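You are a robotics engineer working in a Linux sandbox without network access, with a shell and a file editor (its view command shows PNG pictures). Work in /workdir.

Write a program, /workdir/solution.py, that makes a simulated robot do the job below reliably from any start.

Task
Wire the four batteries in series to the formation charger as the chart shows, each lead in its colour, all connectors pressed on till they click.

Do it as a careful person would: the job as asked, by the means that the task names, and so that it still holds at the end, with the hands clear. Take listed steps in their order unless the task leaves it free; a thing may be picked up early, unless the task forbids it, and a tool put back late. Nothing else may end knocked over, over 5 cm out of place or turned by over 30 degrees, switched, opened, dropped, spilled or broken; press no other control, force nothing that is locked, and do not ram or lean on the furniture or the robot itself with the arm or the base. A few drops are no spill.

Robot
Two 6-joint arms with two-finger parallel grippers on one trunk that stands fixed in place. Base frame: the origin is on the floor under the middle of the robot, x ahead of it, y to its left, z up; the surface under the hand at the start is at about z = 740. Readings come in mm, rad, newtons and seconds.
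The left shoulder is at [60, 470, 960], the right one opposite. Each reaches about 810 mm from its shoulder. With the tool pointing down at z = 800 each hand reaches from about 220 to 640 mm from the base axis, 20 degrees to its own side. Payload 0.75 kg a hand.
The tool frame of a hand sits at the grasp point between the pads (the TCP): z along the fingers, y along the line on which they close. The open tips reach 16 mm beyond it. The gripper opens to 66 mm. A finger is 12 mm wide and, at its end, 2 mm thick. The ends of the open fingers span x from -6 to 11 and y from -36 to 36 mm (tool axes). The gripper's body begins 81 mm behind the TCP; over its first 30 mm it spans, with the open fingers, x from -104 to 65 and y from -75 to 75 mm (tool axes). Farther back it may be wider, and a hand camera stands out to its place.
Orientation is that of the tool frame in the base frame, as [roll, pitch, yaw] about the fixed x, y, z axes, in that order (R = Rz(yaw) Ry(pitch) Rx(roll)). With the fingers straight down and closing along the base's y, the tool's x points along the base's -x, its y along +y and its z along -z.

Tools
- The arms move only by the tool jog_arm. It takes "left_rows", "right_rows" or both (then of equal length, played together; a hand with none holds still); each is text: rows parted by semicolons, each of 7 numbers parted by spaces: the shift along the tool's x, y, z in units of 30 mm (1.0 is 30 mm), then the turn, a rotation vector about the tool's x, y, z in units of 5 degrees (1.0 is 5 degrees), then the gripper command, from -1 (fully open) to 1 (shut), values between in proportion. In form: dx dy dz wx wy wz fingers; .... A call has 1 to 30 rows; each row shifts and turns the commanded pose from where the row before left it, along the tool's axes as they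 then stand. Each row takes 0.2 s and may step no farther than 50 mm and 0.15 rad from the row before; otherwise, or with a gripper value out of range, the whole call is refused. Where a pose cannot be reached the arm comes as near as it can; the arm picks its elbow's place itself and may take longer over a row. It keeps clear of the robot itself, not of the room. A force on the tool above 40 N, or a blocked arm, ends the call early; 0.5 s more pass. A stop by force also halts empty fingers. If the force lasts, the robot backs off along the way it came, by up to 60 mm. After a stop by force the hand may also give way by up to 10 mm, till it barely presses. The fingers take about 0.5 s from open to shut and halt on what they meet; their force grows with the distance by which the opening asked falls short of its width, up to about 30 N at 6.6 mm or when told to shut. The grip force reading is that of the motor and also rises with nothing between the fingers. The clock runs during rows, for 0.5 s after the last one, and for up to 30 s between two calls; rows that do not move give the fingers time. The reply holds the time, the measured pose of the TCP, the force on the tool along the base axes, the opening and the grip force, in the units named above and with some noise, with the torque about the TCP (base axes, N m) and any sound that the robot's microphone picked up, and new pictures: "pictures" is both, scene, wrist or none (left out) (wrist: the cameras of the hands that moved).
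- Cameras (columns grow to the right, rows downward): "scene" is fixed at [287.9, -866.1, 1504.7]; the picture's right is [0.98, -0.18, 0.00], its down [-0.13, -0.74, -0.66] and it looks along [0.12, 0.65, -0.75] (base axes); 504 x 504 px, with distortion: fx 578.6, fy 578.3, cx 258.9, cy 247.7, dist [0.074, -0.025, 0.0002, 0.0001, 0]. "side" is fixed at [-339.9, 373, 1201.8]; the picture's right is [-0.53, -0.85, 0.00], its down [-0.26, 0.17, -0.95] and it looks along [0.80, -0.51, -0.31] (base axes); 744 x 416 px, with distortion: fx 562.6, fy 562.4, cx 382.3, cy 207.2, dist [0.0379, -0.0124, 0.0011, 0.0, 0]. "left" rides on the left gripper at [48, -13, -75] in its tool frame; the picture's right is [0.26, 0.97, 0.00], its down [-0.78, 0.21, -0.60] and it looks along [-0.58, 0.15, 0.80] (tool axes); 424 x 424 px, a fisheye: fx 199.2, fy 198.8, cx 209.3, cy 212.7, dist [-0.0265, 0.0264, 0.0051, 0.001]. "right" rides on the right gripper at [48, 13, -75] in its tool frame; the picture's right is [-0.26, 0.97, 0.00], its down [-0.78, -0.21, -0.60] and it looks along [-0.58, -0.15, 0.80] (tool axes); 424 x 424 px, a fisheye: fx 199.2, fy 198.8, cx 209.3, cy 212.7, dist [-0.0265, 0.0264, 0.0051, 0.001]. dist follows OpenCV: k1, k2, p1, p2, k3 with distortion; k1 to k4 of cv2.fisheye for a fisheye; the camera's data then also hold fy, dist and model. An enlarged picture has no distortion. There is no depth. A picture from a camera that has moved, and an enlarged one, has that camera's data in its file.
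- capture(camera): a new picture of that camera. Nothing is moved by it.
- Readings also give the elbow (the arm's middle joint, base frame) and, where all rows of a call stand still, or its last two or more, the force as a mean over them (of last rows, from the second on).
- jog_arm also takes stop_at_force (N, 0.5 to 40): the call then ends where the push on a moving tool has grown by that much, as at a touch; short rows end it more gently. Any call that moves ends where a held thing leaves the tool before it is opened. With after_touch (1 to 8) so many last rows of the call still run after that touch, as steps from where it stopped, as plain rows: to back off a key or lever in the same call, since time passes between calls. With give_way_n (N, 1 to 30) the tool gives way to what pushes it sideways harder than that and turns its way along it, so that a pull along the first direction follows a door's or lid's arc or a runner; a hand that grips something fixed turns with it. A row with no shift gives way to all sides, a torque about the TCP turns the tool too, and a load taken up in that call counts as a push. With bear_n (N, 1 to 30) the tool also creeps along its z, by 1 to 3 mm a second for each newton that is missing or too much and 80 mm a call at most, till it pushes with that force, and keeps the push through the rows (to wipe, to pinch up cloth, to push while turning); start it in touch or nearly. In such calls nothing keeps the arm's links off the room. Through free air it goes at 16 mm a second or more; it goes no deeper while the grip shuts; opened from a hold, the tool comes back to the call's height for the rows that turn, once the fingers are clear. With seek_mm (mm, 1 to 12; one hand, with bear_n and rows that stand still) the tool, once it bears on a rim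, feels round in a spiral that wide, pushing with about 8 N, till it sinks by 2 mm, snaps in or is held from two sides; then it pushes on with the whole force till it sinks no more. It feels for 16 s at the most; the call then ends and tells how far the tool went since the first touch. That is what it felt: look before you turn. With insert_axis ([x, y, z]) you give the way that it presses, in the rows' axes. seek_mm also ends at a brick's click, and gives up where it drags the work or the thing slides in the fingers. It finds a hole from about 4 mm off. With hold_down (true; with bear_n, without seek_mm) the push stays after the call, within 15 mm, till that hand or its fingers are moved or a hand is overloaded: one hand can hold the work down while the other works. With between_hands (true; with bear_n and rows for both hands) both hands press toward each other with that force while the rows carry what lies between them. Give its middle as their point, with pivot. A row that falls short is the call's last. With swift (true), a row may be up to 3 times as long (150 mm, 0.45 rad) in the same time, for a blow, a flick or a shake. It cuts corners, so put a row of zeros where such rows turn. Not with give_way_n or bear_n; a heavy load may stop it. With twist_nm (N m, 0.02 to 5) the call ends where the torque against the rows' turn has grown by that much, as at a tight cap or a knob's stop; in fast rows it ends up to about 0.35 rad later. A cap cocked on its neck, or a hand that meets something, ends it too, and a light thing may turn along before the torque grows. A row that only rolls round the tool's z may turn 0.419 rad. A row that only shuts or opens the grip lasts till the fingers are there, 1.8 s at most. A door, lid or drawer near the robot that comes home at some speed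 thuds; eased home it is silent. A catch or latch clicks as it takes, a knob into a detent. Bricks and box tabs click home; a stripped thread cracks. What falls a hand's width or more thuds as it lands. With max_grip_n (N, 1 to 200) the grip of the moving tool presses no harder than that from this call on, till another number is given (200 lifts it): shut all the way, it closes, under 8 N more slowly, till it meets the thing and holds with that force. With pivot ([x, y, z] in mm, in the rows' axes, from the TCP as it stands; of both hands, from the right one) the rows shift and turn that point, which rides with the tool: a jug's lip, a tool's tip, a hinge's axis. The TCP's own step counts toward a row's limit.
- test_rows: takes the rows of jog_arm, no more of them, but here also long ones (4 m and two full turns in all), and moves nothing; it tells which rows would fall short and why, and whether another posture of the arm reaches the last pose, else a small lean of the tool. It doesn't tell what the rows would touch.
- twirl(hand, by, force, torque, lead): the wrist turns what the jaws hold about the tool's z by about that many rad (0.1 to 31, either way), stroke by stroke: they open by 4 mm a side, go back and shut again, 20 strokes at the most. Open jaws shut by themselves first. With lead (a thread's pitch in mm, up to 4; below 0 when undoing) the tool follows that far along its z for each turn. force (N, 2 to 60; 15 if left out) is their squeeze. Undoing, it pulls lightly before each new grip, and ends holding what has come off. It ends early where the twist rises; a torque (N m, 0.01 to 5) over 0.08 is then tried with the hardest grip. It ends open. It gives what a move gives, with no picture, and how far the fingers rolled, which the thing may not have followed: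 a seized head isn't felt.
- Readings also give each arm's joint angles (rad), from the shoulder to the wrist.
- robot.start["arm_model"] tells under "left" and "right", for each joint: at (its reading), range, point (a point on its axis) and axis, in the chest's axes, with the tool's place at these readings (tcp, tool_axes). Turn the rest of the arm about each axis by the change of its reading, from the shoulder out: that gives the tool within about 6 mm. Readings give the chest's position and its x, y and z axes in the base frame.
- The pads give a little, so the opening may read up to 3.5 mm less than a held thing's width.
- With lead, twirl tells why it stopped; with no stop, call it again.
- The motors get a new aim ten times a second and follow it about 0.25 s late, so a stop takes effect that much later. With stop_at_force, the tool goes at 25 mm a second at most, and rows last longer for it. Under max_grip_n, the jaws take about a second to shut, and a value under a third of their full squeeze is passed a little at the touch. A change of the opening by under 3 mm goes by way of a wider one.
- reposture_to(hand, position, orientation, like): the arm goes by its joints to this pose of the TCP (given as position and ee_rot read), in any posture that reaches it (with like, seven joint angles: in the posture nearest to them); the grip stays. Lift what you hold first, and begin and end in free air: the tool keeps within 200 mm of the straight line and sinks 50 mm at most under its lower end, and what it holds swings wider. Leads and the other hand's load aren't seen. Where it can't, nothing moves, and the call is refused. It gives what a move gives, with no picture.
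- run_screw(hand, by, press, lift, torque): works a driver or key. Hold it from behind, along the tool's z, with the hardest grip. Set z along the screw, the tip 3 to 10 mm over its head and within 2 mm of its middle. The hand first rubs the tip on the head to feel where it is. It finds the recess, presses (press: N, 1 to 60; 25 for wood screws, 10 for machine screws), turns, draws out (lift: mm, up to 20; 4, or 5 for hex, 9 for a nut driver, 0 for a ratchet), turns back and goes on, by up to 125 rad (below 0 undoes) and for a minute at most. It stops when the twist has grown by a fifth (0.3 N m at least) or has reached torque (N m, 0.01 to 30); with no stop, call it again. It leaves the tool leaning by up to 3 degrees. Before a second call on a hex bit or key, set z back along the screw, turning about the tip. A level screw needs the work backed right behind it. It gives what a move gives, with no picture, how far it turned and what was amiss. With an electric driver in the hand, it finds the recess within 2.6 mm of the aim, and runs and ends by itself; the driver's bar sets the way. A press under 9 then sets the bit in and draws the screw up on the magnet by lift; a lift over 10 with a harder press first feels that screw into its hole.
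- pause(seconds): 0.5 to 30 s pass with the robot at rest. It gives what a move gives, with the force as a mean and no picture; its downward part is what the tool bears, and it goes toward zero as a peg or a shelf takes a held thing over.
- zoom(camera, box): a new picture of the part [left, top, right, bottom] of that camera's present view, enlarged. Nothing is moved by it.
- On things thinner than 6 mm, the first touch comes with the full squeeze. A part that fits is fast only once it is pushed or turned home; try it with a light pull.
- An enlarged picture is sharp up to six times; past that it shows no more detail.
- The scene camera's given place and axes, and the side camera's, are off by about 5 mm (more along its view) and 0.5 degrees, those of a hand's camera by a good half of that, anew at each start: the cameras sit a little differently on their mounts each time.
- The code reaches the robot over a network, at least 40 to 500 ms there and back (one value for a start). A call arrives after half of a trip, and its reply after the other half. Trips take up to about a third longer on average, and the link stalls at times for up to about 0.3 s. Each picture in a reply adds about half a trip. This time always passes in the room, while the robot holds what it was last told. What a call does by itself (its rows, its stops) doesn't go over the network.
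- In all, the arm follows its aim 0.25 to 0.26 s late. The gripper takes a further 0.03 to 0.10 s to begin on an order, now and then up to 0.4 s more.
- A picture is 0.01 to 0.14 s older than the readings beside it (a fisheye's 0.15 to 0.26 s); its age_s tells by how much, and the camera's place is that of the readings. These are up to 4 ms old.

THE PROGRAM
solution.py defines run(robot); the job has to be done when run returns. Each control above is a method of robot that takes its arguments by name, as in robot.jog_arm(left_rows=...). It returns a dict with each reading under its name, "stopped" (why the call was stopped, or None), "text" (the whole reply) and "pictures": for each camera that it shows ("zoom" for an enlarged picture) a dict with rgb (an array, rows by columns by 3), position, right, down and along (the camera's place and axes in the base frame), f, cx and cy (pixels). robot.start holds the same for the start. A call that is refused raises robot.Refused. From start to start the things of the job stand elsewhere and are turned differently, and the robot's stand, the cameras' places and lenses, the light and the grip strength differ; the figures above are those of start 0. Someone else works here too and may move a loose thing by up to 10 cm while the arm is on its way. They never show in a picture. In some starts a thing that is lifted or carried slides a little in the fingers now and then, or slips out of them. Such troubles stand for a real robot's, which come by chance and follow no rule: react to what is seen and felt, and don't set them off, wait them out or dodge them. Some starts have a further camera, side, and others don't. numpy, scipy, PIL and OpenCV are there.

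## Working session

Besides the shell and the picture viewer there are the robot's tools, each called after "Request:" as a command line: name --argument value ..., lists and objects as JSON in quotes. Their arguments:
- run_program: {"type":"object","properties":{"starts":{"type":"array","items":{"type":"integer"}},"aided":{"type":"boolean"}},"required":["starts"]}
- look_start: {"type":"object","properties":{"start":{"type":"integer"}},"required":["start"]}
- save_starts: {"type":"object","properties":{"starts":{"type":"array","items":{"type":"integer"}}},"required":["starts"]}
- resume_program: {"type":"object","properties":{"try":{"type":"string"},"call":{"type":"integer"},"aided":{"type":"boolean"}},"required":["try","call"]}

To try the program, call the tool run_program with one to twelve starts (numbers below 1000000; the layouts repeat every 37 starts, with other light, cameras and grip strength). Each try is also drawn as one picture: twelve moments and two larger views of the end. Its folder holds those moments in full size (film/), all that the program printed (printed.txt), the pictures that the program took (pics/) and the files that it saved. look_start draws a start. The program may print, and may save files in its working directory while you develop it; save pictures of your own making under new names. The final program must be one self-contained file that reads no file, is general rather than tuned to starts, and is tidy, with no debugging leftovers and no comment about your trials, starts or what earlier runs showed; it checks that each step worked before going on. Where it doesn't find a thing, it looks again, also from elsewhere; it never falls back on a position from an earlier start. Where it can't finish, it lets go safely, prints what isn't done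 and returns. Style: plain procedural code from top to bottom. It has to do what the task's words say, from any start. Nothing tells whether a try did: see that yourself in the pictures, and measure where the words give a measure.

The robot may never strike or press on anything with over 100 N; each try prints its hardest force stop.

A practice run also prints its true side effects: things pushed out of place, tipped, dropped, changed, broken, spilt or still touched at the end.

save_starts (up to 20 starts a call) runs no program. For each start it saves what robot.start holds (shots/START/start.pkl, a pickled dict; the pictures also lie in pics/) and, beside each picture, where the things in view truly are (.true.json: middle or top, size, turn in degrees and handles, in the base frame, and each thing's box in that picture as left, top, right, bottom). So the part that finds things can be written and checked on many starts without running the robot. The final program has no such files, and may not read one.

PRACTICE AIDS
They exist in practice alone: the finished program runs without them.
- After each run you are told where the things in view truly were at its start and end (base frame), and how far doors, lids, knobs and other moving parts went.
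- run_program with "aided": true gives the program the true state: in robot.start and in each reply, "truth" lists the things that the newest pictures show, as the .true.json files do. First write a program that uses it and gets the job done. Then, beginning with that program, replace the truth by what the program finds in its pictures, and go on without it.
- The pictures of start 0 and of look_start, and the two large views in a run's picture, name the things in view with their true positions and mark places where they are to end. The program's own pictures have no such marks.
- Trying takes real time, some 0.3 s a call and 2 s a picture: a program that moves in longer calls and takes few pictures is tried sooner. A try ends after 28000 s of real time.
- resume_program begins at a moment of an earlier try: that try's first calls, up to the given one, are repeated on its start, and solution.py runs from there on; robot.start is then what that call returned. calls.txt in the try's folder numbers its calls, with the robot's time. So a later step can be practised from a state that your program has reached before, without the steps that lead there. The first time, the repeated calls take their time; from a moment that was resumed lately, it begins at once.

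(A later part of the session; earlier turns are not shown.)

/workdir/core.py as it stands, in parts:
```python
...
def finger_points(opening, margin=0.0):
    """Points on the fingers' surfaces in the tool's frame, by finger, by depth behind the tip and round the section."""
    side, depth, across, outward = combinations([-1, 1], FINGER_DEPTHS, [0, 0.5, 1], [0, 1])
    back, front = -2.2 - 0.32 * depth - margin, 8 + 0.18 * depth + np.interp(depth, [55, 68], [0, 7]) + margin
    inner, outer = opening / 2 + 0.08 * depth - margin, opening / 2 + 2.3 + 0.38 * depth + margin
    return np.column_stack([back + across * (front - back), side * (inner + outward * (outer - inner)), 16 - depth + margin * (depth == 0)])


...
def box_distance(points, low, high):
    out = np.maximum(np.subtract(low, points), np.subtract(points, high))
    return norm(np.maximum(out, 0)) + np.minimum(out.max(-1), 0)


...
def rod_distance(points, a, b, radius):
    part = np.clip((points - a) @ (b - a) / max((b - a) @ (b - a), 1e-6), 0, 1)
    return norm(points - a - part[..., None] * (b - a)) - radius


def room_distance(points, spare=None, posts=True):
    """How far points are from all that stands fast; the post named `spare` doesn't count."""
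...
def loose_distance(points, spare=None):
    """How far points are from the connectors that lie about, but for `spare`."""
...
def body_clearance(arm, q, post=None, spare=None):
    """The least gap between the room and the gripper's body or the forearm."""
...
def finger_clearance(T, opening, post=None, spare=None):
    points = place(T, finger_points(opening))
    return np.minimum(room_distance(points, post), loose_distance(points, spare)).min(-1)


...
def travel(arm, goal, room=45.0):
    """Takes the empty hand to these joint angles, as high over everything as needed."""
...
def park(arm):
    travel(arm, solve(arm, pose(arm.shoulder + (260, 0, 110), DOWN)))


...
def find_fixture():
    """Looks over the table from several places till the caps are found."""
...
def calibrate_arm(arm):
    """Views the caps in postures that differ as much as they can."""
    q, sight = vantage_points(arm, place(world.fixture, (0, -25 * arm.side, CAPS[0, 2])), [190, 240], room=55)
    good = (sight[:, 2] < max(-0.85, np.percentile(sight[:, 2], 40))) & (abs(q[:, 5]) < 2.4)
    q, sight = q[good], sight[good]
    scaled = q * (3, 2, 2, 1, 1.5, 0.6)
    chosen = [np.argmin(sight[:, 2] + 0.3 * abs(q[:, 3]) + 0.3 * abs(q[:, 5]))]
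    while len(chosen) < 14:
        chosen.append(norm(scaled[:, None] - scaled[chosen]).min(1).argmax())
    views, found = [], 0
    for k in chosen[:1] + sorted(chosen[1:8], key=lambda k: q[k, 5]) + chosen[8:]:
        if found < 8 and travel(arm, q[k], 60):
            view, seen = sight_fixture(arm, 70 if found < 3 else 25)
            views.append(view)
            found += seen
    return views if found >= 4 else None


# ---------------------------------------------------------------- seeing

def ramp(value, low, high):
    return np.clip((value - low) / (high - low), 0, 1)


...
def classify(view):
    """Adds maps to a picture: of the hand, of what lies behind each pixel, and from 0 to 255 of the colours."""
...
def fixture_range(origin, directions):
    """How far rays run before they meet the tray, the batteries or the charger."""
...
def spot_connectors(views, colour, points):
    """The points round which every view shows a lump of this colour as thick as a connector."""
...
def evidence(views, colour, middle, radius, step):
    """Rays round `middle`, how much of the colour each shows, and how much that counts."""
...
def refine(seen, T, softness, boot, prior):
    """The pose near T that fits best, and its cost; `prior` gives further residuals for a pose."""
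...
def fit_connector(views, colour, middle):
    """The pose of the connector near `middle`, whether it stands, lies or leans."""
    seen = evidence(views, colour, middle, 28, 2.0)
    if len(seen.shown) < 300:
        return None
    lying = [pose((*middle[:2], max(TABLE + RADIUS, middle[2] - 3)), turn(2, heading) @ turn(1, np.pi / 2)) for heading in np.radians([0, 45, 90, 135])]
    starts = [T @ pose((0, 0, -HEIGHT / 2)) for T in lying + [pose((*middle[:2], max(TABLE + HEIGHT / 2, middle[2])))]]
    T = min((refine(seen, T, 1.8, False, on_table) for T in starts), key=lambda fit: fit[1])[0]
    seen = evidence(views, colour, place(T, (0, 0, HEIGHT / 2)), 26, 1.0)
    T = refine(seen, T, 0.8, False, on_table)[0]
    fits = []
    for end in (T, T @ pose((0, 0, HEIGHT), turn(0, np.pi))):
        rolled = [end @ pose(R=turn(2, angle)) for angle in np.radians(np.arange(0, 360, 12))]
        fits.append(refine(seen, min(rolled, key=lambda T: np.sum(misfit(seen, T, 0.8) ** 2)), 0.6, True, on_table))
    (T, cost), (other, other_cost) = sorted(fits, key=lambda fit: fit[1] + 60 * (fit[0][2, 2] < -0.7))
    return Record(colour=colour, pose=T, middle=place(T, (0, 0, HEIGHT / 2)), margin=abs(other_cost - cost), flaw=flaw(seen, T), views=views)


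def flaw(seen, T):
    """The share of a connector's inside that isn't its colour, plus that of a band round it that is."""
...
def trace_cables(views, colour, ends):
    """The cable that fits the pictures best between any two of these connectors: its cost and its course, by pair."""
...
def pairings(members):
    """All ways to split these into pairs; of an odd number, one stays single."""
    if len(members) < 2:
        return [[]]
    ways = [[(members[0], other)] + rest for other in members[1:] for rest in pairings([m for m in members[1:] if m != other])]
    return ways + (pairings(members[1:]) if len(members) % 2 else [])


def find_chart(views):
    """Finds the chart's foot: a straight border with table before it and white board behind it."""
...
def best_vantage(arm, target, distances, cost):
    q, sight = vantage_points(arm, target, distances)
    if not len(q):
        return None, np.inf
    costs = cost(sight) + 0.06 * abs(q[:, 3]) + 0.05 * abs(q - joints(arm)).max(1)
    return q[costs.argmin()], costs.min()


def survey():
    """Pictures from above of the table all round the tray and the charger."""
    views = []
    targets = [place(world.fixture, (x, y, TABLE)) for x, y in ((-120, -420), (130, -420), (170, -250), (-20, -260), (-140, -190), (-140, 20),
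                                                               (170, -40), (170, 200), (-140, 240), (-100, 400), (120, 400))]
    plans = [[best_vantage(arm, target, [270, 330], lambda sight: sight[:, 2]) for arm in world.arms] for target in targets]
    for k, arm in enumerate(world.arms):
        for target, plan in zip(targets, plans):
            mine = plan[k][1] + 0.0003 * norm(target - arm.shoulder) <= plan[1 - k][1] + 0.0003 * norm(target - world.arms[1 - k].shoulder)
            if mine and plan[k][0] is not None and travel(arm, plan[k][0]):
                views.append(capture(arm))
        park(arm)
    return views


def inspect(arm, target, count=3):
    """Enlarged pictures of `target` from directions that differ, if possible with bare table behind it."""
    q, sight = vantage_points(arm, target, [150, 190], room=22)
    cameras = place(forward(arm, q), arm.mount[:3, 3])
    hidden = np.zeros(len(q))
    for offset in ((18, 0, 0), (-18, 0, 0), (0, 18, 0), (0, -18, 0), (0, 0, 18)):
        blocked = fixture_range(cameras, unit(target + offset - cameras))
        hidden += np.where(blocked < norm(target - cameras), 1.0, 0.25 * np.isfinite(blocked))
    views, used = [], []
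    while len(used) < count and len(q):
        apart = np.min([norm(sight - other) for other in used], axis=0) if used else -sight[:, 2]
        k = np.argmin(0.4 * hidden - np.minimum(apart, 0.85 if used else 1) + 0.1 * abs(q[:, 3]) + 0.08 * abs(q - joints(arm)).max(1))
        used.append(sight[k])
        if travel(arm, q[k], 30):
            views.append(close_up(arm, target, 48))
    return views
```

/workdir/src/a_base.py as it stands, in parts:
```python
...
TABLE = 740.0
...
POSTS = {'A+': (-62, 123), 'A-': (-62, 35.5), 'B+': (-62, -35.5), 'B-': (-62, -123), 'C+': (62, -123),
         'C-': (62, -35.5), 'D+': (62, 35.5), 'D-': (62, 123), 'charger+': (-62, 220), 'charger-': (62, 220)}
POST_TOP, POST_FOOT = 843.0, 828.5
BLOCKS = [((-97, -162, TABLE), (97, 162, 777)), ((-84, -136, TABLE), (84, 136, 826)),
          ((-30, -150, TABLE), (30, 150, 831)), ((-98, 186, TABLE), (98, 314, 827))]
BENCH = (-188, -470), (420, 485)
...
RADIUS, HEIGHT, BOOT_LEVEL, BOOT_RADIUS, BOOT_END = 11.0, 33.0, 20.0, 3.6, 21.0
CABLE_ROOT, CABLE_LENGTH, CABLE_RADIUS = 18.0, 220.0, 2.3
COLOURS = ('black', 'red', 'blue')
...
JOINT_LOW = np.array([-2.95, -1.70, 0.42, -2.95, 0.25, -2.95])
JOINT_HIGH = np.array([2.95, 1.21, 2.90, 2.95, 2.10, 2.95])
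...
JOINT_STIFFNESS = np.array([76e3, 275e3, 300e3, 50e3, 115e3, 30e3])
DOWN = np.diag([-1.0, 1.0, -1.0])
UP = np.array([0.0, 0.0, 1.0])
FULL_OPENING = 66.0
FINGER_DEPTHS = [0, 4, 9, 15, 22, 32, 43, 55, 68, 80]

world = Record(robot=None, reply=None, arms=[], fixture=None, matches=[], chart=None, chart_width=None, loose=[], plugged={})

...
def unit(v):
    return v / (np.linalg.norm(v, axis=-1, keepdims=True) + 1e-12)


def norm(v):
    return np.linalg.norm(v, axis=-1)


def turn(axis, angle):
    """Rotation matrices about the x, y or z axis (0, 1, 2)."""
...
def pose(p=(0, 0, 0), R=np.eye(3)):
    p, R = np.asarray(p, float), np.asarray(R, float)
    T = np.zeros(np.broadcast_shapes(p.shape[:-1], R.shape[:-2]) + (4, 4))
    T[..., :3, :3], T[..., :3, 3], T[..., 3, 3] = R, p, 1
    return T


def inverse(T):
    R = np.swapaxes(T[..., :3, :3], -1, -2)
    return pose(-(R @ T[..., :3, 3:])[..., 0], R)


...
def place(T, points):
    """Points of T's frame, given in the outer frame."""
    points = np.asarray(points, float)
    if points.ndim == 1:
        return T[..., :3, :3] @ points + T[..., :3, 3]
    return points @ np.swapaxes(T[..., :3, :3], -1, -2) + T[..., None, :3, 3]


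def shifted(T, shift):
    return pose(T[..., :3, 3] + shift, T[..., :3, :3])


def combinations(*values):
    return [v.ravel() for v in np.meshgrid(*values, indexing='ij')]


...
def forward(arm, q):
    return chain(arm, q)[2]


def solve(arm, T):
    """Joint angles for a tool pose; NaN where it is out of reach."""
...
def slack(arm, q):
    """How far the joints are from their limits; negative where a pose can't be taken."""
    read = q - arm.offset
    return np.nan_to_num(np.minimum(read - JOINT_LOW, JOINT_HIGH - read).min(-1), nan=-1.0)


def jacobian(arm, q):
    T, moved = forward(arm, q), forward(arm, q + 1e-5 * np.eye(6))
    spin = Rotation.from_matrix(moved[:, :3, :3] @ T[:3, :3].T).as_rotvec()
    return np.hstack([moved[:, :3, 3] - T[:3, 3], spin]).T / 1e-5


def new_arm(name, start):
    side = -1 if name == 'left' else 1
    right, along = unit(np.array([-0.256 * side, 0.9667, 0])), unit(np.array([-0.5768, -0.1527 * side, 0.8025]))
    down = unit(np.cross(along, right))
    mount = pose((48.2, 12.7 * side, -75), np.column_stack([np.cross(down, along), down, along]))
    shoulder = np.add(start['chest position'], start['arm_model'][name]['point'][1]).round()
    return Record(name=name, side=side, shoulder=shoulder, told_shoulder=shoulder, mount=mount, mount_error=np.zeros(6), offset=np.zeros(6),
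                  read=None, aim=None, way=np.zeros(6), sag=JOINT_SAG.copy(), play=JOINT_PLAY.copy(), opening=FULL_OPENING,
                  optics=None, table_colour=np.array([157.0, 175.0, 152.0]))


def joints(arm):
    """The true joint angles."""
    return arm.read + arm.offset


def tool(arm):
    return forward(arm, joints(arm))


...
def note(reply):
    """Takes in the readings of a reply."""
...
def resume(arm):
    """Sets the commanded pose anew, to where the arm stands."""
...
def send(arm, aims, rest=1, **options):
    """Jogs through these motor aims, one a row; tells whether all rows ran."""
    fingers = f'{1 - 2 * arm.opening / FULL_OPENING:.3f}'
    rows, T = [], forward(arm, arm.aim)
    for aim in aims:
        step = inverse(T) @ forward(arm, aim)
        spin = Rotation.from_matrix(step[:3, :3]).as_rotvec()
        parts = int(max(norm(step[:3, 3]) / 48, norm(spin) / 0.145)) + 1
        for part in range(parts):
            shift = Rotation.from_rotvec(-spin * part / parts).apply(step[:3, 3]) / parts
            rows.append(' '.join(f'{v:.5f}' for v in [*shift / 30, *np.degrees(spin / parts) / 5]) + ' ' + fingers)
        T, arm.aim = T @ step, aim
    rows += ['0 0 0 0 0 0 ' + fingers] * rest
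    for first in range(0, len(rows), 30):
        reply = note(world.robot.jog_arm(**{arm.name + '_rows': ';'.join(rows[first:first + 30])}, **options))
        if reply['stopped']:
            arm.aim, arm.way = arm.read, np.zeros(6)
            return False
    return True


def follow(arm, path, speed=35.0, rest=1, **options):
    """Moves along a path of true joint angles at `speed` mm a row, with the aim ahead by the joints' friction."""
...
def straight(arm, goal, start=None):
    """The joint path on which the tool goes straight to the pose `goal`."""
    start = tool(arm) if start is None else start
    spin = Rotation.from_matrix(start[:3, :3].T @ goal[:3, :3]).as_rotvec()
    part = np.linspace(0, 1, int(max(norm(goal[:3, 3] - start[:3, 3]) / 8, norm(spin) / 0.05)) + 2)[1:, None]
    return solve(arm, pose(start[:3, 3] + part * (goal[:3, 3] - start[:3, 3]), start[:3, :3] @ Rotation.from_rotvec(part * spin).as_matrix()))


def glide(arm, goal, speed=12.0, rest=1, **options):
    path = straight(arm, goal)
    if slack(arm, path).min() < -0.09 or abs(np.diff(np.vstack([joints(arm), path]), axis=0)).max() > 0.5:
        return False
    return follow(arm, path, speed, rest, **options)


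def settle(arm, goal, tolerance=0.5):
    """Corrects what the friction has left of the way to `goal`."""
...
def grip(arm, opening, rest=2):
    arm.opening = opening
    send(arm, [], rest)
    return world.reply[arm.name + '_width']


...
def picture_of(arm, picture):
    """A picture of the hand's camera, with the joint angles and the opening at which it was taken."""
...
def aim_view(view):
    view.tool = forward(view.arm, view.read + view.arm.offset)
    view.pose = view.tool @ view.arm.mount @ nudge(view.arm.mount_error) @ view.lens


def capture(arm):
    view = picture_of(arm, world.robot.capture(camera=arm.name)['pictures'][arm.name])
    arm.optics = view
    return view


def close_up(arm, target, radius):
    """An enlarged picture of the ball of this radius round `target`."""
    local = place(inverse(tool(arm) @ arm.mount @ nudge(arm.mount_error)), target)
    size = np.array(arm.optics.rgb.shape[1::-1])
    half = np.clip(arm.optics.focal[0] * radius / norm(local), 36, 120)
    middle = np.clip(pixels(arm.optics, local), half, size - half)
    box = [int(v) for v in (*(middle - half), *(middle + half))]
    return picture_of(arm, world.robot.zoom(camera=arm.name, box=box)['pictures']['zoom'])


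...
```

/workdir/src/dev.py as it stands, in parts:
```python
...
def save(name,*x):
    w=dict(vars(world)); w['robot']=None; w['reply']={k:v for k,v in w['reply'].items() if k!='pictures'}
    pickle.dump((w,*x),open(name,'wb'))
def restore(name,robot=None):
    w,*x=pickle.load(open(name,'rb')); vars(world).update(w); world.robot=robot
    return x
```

View /workdir/view/a.png

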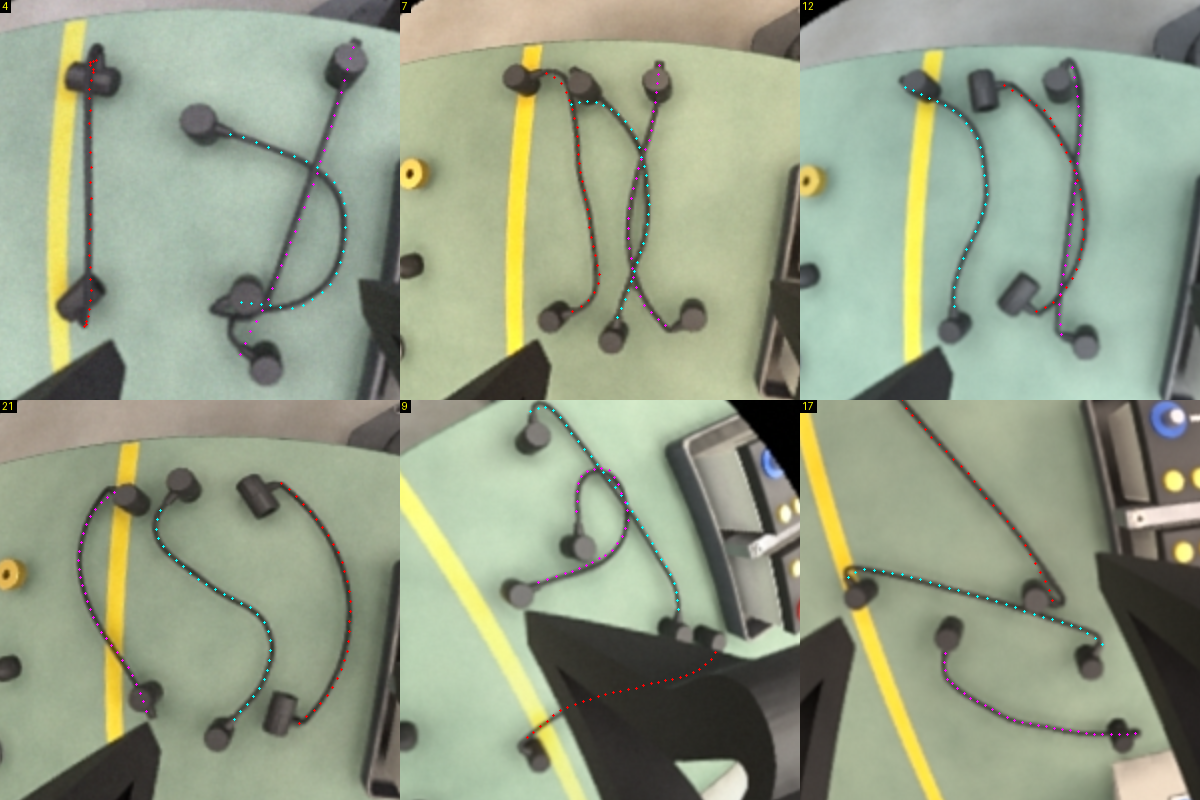

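```bash
cd /workdir; cat > src/d_plan.py <<'E'
# ---------------------------------------------------------------- planning

def sweep_distance(points):
    """How far points, given in the tool's frame, are from the room that the fingers sweep as they shut on a connector."""
    depth, x, y = 16 - points[..., 2], points[..., 0], abs(points[..., 1])
    out = np.stack([-depth, 0.95 * np.maximum(-2.2 - 0.32 * depth - x, x - 8 - 0.18 * depth),
                    np.maximum(RADIUS + 0.08 * depth - y, 0.93 * (y - PICK_OPENING / 2 - 2.3 - 0.38 * depth))], -1)
    return norm(np.maximum(out, 0)) + np.minimum(out.max(-1), 0)


def grasps(leans, levels):
    """Tool poses in a connector's frame, by their turn about it and by their kind, and what each costs by itself."""
    lean, level = combinations(np.radians(leans), levels)
    R = turn(2, HEADINGS)[:, None] @ turn(1, lean) @ DOWN
    G = pose(level[:, None] * UP - R @ PINCH, R)
    boot = sweep_distance(place(inverse(G), [(x, 0, BOOT_LEVEL) for x in (12, 16, 20)])).min(-1) - BOOT_RADIUS
    return Record(poses=G, lean=lean, level=level, cost=shortfall(boot, 4.0, 0.3))


def plug_grasps():
    kinds = grasps([0, 12, -12, 24, -24, 35, -35, 44, -44, 51, -51, 57, -57, 63, -63, 70, -70], [5.5, 8, 11, 14])
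    kinds.cost = kinds.cost + 0.3 * (kinds.lean / 0.8) ** 2 + 0.2 * ((kinds.level - 11) / 5) ** 2
    return kinds


def shortfall(gap, ample, least):
    """No cost for an ample gap, a cost of 1 for the least one, and no way with less."""
    return np.where(gap >= least, ramp(gap, ample, least) ** 2, np.inf)


def posture_cost(arm, T, way_off, post=None, spare=None):
    """What it costs to hold the tool at these poses and to leave them along these shifts."""
    shape, T, way_off = T.shape[:-2], T.reshape(-1, 4, 4), np.broadcast_to(way_off, T.shape[:-2] + (3,)).reshape(-1, 3)
    q, off = solve(arm, T), solve(arm, shifted(T, way_off))
    cost = 0.6 * shortfall(np.minimum(slack(arm, q), slack(arm, off) + 0.04), 0.25, 0.03) + 0.1 * q[:, 3] ** 2
    cost[~(abs(q - off).max(1) < 0.9)] = np.inf
    for test in (lambda good: shortfall(body_clearance(arm, q[good], post, spare), 16, 4),
                 lambda good: shortfall(finger_clearance(T[good], PICK_OPENING, post, spare), 4.5, 0.6),
                 lambda good: shortfall(body_clearance(arm, off[good], post, spare), 12, 4)):
        good = np.isfinite(cost)
        if good.any():
            cost[good] += test(good)
    return cost.reshape(shape), q.reshape(shape + (6,))


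def pick_costs(arm, connector, kinds, at=None):
    """What each grasp costs on a connector where it is, or where it would be at the pose `at`."""
    T = (connector.pose if at is None else at) @ kinds.poses
    cost, q = np.where(T[..., 2, 2] < -0.45, kinds.cost, np.inf), np.zeros(T.shape[:2] + (6,))
    cost[place(T, finger_points(PICK_OPENING)[[1, 5, 61, 65]])[..., 2].min(-1) < TABLE + 0.6] = np.inf
    good = np.isfinite(cost)
    more, q[good] = posture_cost(arm, T[good], -50 * T[good][:, :3, 2], spare=connector)
    cost[good] += more
    good = np.isfinite(cost)
    if at is None:
        cables = np.vstack([np.zeros((1, 3))] + [other.cable for other in world.loose if other.cable is not None])
        cables = cables[(norm(cables - connector.middle) < 70) & (norm(cables - connector.middle) > 13)]
        gap = sweep_distance(place(inverse(T[good]), cables)).min(-1, initial=99) - CABLE_RADIUS
        cost[good] += 1.3 * ramp(gap, 4, -2) ** 2
        for failed in world.failed_grasps:
            cost[good] += 0.8 * np.exp(-(norm(T[good][:, :3, 3] - failed[:3, 3]) / 15) ** 2 - (norm(T[good][:, :3, :3] - failed[:3, :3]).max(-1) / 0.4) ** 2)
    return cost, q


def seat_pose(post, heading, level=SEAT):
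    """The pose of a connector on a post, or above it."""
    return world.fixture @ pose((*POSTS[post], level), turn(2, heading))


def seat_costs(arm, post, G):
    """What it costs to plug with these grasps, by grasp and by the boot's heading."""
    return posture_cost(arm, seat_pose(post, HEADINGS) @ G[:, None], 30 * UP, post)


def boot_costs(link, post, toward):
    """Prefers a boot that points off the batteries, and to the lead's other end while that lies on the table."""
    cost = 0.12 * (1 - np.cos(HEADINGS - link.outward))
    if toward is not None:
        way = place(inverse(world.fixture), toward)[:2] - POSTS[post]
        cost = cost + 0.25 * (1 - np.cos(HEADINGS - np.arctan2(way[1], way[0])))
    return cost


def best_grasp(picks, seats, boots):
    """The least cost of picking and plugging together, and the index of its grasp."""
    (pick, pick_q), (seat, seat_q), count = picks, seats, len(HEADINGS)
    boot = boots[(np.arange(count) - np.arange(count)[:, None]) % count]
    total = pick[:, :, None] + seat + boot[:, None] + 0.05 * np.nan_to_num(abs(pick_q[:, :, None, 5] - seat_q[..., 5]))
    return total.min(), np.unravel_index(total.argmin(), total.shape)[:2]


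def cable_needed(anchor, points):
    """The length of the shortest line from `anchor` to each point that passes over the batteries and the charger."""
    line = anchor + np.linspace(0, 1, 30)[:, None] * (points[:, None] - anchor)
    local, ground = place(inverse(world.fixture), line), np.zeros(line.shape[:2])
    for low, high in BLOCKS:
        ground = np.maximum(ground, np.all((local[..., :2] > low[:2]) & (local[..., :2] < high[:2]), -1) * (high[2] + 4.0))
    line[..., 2] = np.maximum(line[..., 2], ground)
    return (norm(line - anchor) + norm(line - points[:, None])).max(1)


def bench_spots(step):
    """A grid of points at the height of a lying connector's middle."""
    x, y = (np.arange(low + 22, high - 22, step) for low, high in zip(*BENCH))
    return place(world.fixture, np.column_stack(combinations(x, y, [TABLE + RADIUS])))


def openness(spots, spare):
    """How much room there is round these spots on the table."""
    return np.minimum(room_distance(shifted_to(spots, 822), posts=False).clip(0, 80) * 0.5 + room_distance(shifted_to(spots, 770), posts=False).clip(0, 29)
                      + 0.3 * np.min([box_distance(place(inverse(world.fixture), spots), *block) for block in BLOCKS], axis=0).clip(0, 90),
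                      1.6 * loose_distance(spots, spare))


def shifted_to(points, z):
    return np.concatenate([points[..., :2], np.full(points.shape[:-1] + (1,), float(z))], -1)


def landing(partner, post):
    """Where a lead's other end comes to lie when this one is carried to `post`."""
    top = place(seat_pose(post, 0), (0, 0, 45))
    way = partner + np.linspace(0, 1, 60)[:, None] * (shifted_to(top, partner[2]) - partner)
    return way[np.argmax(np.append(cable_needed(top, way)[:-1] < CABLE_LENGTH + 5, True))]


def resting_poses(connector, anchor):
    """Poses on the table, standing and lying, to which a connector can be moved while its lead's other end stays at `anchor`."""
    spots = np.vstack([shifted_to(connector.middle, TABLE + RADIUS), bench_spots(10)])
    stretch = cable_needed(anchor, spots)
    stretch = np.maximum(stretch - max(CABLE_LENGTH - 5, min(stretch[0], CABLE_LENGTH + 15)), 0)
    spots, stretch = spots[stretch < 60], stretch[stretch < 60]
    merit = openness(spots, connector) - 0.08 * norm(spots - connector.middle) - 3 * stretch
    axis, poses = connector.pose[:3, 2], []
    for _ in range(3):
        spot = spots[merit.argmax()]
        merit = merit - 100 * (norm(spots - spot) < 45)
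        for target, height in ((UP, HEIGHT / 2), (unit(np.append(axis[:2], 0) + 1e-3 * connector.pose[:3, 1] * (1, 1, 0)), RADIUS)):
            angle = np.arccos(np.clip(axis @ target, -1, 1))
            if angle < 1.75 and (target is UP or axis[2] < 0.9):
                R = turn(2, HEADINGS[::3]) @ Rotation.from_rotvec(angle * unit(np.cross(axis, target))).as_matrix() @ connector.pose[:3, :3]
                poses.append(pose(shifted_to(spot, TABLE + height), R) @ pose((0, 0, -HEIGHT / 2)))
    return poses


def rated_rests(connector, anchor, posts):
    """Resting poses, each with the cost of plugging the connector from there, the best first."""
    kinds, rated = grasps([0, 30, -30, 44, -44, 55, -55], [6, 11]), []
    seats = {arm.name: [seat_costs(arm, post, kinds.poses[0]) for post in posts] for arm in world.arms}
    arms = [arm for arm in world.arms if any(np.isfinite(seat[0]).any() for seat in seats[arm.name])]
    for ring in resting_poses(connector, anchor):
        costs = np.full(len(ring), 4.0)
        for k, rest in enumerate(ring):
            for arm in arms:
                picks = pick_costs(arm, connector, kinds, rest)
                costs[k] = min([costs[k]] + [best_grasp(picks, seat, 0 * HEADINGS)[0] for seat in seats[arm.name]])
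        costs += 0.4 * (np.roll(costs, 1) + np.roll(costs, -1)) + 0.3 * (1 - np.cos(HEADINGS[::3]))
        rated += list(zip(costs + 0.7 * connector_moves(connector) * ring[:, 2, 2], ring))
    return sorted(rated, key=lambda item: item[0])


def connector_moves(connector):
    """How often a connector has been set down near where this one is."""
    return sum(norm(connector.middle - spot) < 50 for spot in world.set_down)


def plan_move(connector, anchor, posts):
    """The arm, the grasp and the resting pose that bring a connector to where it can be plugged from."""
    kinds = grasps([0, 15, -15, 30, -30, 45, -45, 60, -60, 75, -75, 90, -90, 105, -105, 120, -120, 150, -150, 180], [5, 8.5, 12, 16, 28.5])
    kinds.cost = kinds.cost + 0.3 * ((kinds.level - 14) / 12) ** 2
    rests, best = rated_rests(connector, anchor, posts), Record(cost=np.inf)
    for arm in world.arms:
        pick, pick_q = pick_costs(arm, connector, kinds)
        chosen = np.argsort(pick, axis=None)[:min(150, np.isfinite(pick).sum())]
        G = kinds.poses.reshape(-1, 4, 4)[chosen]
        for cost, rest in rests if len(G) else ():
            if cost + pick.min() < best.cost:
                T = shifted(rest, UP) @ G
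                put, put_q = posture_cost(arm, T, -50 * T[:, :3, 2], spare=connector)
                total = cost + pick.ravel()[chosen] + put + 0.05 * np.nan_to_num(abs(put_q[:, 5] - pick_q[..., 5].ravel()[chosen]))
                if total.min() < best.cost:
                    best = Record(cost=total.min(), arm=arm, grasp=G[total.argmin()], rest=rest)
    return best


E
cat > src/e_act.py <<'E'
# ---------------------------------------------------------------- handling

def holds(arm):
    return abs(world.reply[arm.name + '_width'] - 2 * RADIUS + 1) < 2.2


def centred(held):
    """A connector's pose in the tool's frame, as the shut fingers leave it."""
    axis = held[:3, 2]
    R = Rotation.from_rotvec(np.cross(axis, unit(axis * (1, 0, 1)))).as_matrix() @ held[:3, :3]
    pinched = place(held, (0, 0, (PINCH - held[:3, 3]) @ axis))
    return pose(pinched * (1, 0, 1) - R[:, 2] * ((PINCH - held[:3, 3]) @ axis), R)


def pick(arm, connector, grasp):
    """Takes a connector and lifts it; gives its pose in the tool's frame, or None."""
    goal = connector.pose @ grasp
    stand_off = next((T for T in (shifted(goal @ pose((0, 0, -50)), rise * UP) for rise in (30, 15)) if slack(arm, solve(arm, T)) > 0), goal @ pose((0, 0, -50)))
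    world.failed_grasps.append(goal)
    arm.opening = PICK_OPENING
    if not (travel(arm, solve(arm, stand_off), 25) and glide(arm, goal @ pose((0, 0, -50))) and glide(arm, goal @ pose((0, 0, -27)), rest=2)):
        return None
    seen = last_look(arm, connector)
    if seen is not None:
        goal = seen @ grasp
        settle(arm, goal @ pose((0, 0, -22)), 0.8)
        if glide(arm, goal, 6, stop_at_force=14):
            settle(arm, goal, 0.7)
        if norm(tool(arm)[:3, 3] - goal[:3, 3]) < 3:
            grip(arm, 0, 5)
            held = centred(inverse(tool(arm)) @ seen)
            if holds(arm) and glide(arm, shifted(tool(arm), 30 * UP), 8) and holds(arm):
                world.failed_grasps.pop()
                return held
    let_go(arm)
    return None


def let_go(arm):
    """Opens the fingers and draws the hand back."""
    grip(arm, PICK_OPENING, 4)
    start = tool(arm)
    for back, rise in ((50, 0), (35, 10), (20, 25), (0, 40)):
        if glide(arm, shifted(start @ pose((0, 0, -back)), rise * UP), 10):
            break
    glide(arm, shifted(tool(arm), 30 * UP), 20)


def reach_with(arm, q, point, target):
    """Sets the first three of these joint angles so that a point of the tool comes to `target`."""
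    q = q.copy()
    for _ in range(8):
        at = place(forward(arm, q), point)
        J = (place(forward(arm, q[:, None] + 1e-4 * np.eye(6)[:3]), point) - at[:, None]) / 1e-4
        step = np.linalg.solve(J @ np.swapaxes(J, 1, 2) + 50 * np.eye(3), J @ (target - at)[..., None])[..., 0]
        q[:, :3] = np.clip(q[:, :3] + np.clip(step, -0.3, 0.3), (JOINT_LOW + arm.offset)[:3], (JOINT_HIGH + arm.offset)[:3])
    return q


def load_clearance(arm, q, held, post=None):
    """The least gap between the room and the arm with the connector that it holds."""
    T = forward(arm, q)
    points = place(T @ held, [(0, 0, 6), (0, 0, 27)])
    load = np.minimum(room_distance(points, post), loose_distance(points)).min(-1) - 12
    return np.minimum(np.minimum(body_clearance(arm, q, post) - 4, finger_clearance(T, 2 * RADIUS, post)), load)


def carry(arm, held, goal, anchor, post=None, via=None):
    """Takes the held connector to the tool pose `goal`, low, clear of everything and within its cable's length of `anchor`."""
    ends = np.array([joints(arm), solve(arm, goal)])
    point, part = place(held, (0, 0, HEIGHT / 2)), np.linspace(0, 1, 41)
    a, b = place(forward(arm, ends), point)
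    paths = [(0.0, np.vstack([ends[:1], straight(arm, goal)]))] if via is None else []
    for height in (0, 800, 872, 886, 905, 930, 960):
        for detour in [[]] + [[via], [(via + b) / 2]] * (via is not None):
            corners = np.array([a] + [np.append(p[:2], max(height, min(a[2], b[2]), p[2] * (p is a or p is b))) for p in [a] + detour + [b]] + [b])
            marks = np.concatenate([[0], np.linspace(0.2, 0.85, len(corners) - 2), [1]])
            line = np.column_stack([np.interp(part, marks, column) for column in corners.T])
            for window in ((0.2, 0.85), (0.1, 0.5), (0.5, 0.85)):
                q = ends[0] + ramp(part, *window)[:, None] * (ends[1] - ends[0])
                q = np.vstack([reach_with(arm, q, point, line)[:-1], ends[1:]])
                paths.append((0.03 * (line[:, 2].max() - max(a[2], b[2])) + 0.5 + 3 * (via is not None and (not detour or detour[0] is not via)) + 3 * (via is not None and not detour), q))
    best = None
    for cost, q in paths:
        if slack(arm, q).min() > -0.08 and abs(np.diff(q, axis=0)).max() < 0.5 and (best is None or cost < best[0]):
            gaps, line = load_clearance(arm, q, held, post), place(forward(arm, q), point)
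            needed = np.minimum(12, np.minimum(gaps[0] + 0.15 * norm(line - a), gaps[-1] + 0.15 * norm(line - b)))
            stretch = cable_needed(anchor, line) if anchor is not None else np.zeros(1)
            cost += 2 * max((needed - gaps).max(), 0) + 0.5 * max(stretch.max() - max(stretch[0], stretch[-1], CABLE_LENGTH - 10), 0)
            if best is None or cost < best[0]:
                best = cost, q, gaps.min() - min(gaps[0], gaps[-1], 2)
    return best is not None and best[2] > -2 and follow(arm, best[1], 18.0, rest=2) and holds(arm)


def show_pose(arm, held, anchor, goal):
    """A tool pose, if possible on the way to `goal`, at which the hand's camera sees bare table behind the held connector."""
    now, point = tool(arm), place(held, (0, 0, HEIGHT / 2))
    here = place(now, point)
    x, y, z, pitch, roll, yaw = combinations(*[[0, -30, 30, -70, 70, -120, 120]] * 2, [790, 830, 880], [0, -0.4, 0.4], [0, -0.4, 0.4], [0, -0.7, 0.7])
    R, spots = turn(2, yaw) @ now[:3, :3] @ turn(1, pitch) @ turn(0, roll), np.column_stack([here[0] + x, here[1] + y, z])
    T = pose(spots - R @ point, R)
    cameras, q = place(T, arm.mount[:3, 3]), solve(arm, T)
    stretch = np.maximum(cable_needed(anchor, spots) - max(CABLE_LENGTH - 15, cable_needed(anchor, here[None])[0]), 0)
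    cost = 0.002 * (norm(spots - here) + norm(spots - goal)) + 0.25 * (abs(pitch) + abs(roll) + abs(yaw)) + 0.04 * stretch
    others = np.vstack([np.zeros((1, 3))] + [np.vstack([other.middle, *([] if other.cable is None else other.cable)]) for other in world.loose])
    for across in np.array([(0, 0, 0), (22, 0, 8), (-22, 0, -8), (0, 16, 0), (0, -16, 0)]):
        way = unit(place(T, point + across) - cameras)
        ground = cameras + way * ((TABLE + 5 - cameras[:, 2]) / np.minimum(way[:, 2], -1e-3))[:, None]
        local = place(inverse(world.fixture), ground)[:, :2]
        bare = np.isinf(fixture_range(cameras, way)) & np.all((local > BENCH[0]) & (local < (220, BENCH[1][1])), -1)
        cost += 0.6 * ~bare + 0.12 * (cKDTree(others).query(ground)[0] < 18)
    cost[slack(arm, q) < 0.05] = np.inf
    chosen = np.argsort(cost)[:400]
    cost = cost[chosen] + shortfall(np.nan_to_num(load_clearance(arm, q[chosen], held)), 14, 7)
    return T[chosen[cost.argmin()]] if np.isfinite(cost.min()) else now


def press(arm, post, heading, held, offset):
    """Lowers the held connector on its post and presses till it clicks; tells whether it did."""
    def tool_at(level):
        return shifted(seat_pose(post, heading, level), offset) @ inverse(held)

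    def level():
        return (tool(arm) @ held)[2, 3]

    settle(arm, tool_at(POST_TOP + 5), 0.6)
    glide(arm, tool_at(POST_TOP + 2), 3)
    settle(arm, tool_at(POST_TOP + 1.5), 0.5)
    lead = arm.aim - joints(arm)
    send(arm, [solve(arm, tool_at(POST_TOP + 1.5 - step)) + lead for step in (1.5, 3, 4.5, 6)], 2)
    clicked = False
    for force in (5, 9, 13, 17, 21, 25, 29):
        q = solve(arm, tool_at(level()))
        push = jacobian(arm, q)[:3].T @ (-force * UP) / JOINT_STIFFNESS
        done = send(arm, [q - arm.offset + arm.sag + np.clip(push * 1e3, -1, 1) * 0.5 * arm.play + push], 3)
        clicked = 'snap' in str(world.reply.get('heard'))
        if clicked or not done or level() < SEAT - 4 or (force > 5 and level() > POST_TOP - 2.5):
            break
    arm.way = np.zeros(6)
    send(arm, [arm.read + arm.sag], 2)
    return clicked


def plug(arm, connector, grasp, link, post, anchor):
    """Picks a connector up and plugs it on `post`; its lead's other end is at `anchor`."""
    held = pick(arm, connector, grasp)
    if held is None:
        return
    world.loose.remove(connector)
    second = any(name in world.plugged for name in link.posts)
    top = place(seat_pose(post, 0), (0, 0, 35))
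    for offset in ((0, 0, 0), (0, 0, 0), (2, 0, 0), (-2, 0, 0)):
        carry(arm, held, show_pose(arm, held, anchor, top), anchor)
        held = look_in_hand(arm, link.colour, held) if holds(arm) else None
        if held is None:
            break
        cost, q = (value[0] for value in seat_costs(arm, post, inverse(held)[None]))
        cost = cost + boot_costs(link, post, None if second else anchor) + 0.05 * np.nan_to_num(abs(q[:, 5] - joints(arm)[5]))
        heading = HEADINGS[cost.argmin()]
        via = top + 75 * world.fixture[:3, :3] @ turn(2, link.outward)[:, 0] if second else None
        if np.isinf(cost.min()) or not carry(arm, held, seat_pose(post, heading, POST_TOP + 7) @ inverse(held), anchor if second else None, post, via):
            break
        way = unit(np.append(tool(arm)[:2, 0] * tool(arm)[2, 2] - tool(arm)[:2, 2] * tool(arm)[2, 0], 0))
        if press(arm, post, heading, held, offset[0] * way):
            world.plugged[post] = Record(colour=link.colour, pose=seat_pose(post, heading), middle=place(seat_pose(post, 0), (0, 0, HEIGHT / 2)))
            let_go(arm)
            return
        glide(arm, shifted(tool(arm), (POST_TOP + 12 - (tool(arm) @ held)[2, 3]) * UP), 5)
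    if held is not None and holds(arm):
        set_down(arm, link, held, anchor, None)
    else:
        let_go(arm)


def set_down(arm, link, held, anchor, rest):
    """Puts the held connector on the table, at the pose `rest` or at the best other one, and lets go."""
    now = tool(arm) @ held
    connector = Record(pose=now, middle=place(now, (0, 0, HEIGHT / 2)))
    rests = [rest] if rest is not None else [T for _, T in rated_rests(connector, anchor, [name for name in link.posts if name not in world.plugged])]
    spots = [place(T, (0, 0, HEIGHT / 2)) for T in rests]
    goals = [shifted(T, UP) @ inverse(held) for T in rests]
    for spot in spots[:1] + spots[::16]:
        for heading in HEADINGS[::6]:
            R = turn(2, heading) @ DOWN
            goals.append(pose(shifted_to(spot, TABLE + 24) - R @ place(held, (0, 0, HEIGHT / 2)), R))
    goals = np.array(goals)
    costs = posture_cost(arm, goals, -50 * goals[:, :3, 2])[0]
    for goal in goals[np.isfinite(costs)][:6]:
        if not holds(arm) or carry(arm, held, shifted(goal, 15 * UP), anchor):
            glide(arm, goal, 5, stop_at_force=12)
            world.set_down.append(place(goal @ held, (0, 0, HEIGHT / 2)))
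            break
    let_go(arm)


def move(plan, connector, link, anchor):
    """Lays a connector where it can be plugged from."""
    held = pick(plan.arm, connector, plan.grasp)
    if held is not None:
        world.loose.remove(connector)
        set_down(plan.arm, link, held, anchor, plan.rest)


E
cat > src/f_job.py <<'E'
# ---------------------------------------------------------------- the job

def count_loose(colour):
    return sum(post not in world.plugged for link in LINKS if link.colour == colour for post in link.posts)


def observe(colour):
    """Finds the loose connectors of a colour, and their cables; looks farther and again while some are missing."""
    near, views, found = ('right', 'left') if colour == 'black' else ('left', 'right'), [], []
    for targets in (LOOKOUTS[near[0]], LOOKOUTS['strips'], LOOKOUTS[near[1]]):
        views += survey(targets)
        found = find_connectors(views, colour, count_loose(colour))
        if len(found) == count_loose(colour):
            break
    world.loose = found
    for other in COLOURS:
        if other != colour and (other == 'black') == (colour == 'black'):
            world.loose = world.loose + find_connectors(views, other, count_loose(other))
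    for name in {connector.colour for connector in world.loose}:
        pair_up(views, name)
    return found


def pair_up(views, colour):
    """Gives each loose connector of a colour its lead's other end and the course of its cable."""
    ends = [connector for connector in world.loose if connector.colour == colour]
    ends += [world.plugged[post] for link in LINKS if link.colour == colour and not all(post in world.plugged for post in link.posts)
             for post in link.posts if post in world.plugged]
    cables = trace_cables(views, colour, ends) if len(ends) > 1 else {}
    for pair in min(pairings(list(range(len(ends)))), key=lambda pairs: sum(cables[pair][0] for pair in pairs)):
        cost, course = cables[pair]
        for one, other in (pair, pair[::-1]):
            ends[one].partner = ends[other]
            ends[one].cable = np.linspace(course[:-1], course[1:], 3, endpoint=False).reshape(-1, 3) if cost < 15 else None


def rate_options(link, connectors):
    """For each connector, free post and arm the cost of plugging, with the grasp for it; the best first."""
    posts, kinds, options = [post for post in link.posts if post not in world.plugged], plug_grasps(), []
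    for arm in world.arms:
        seats = {post: seat_costs(arm, post, kinds.poses[0]) for post in posts}
        for connector in connectors:
            picks = pick_costs(arm, connector, kinds)
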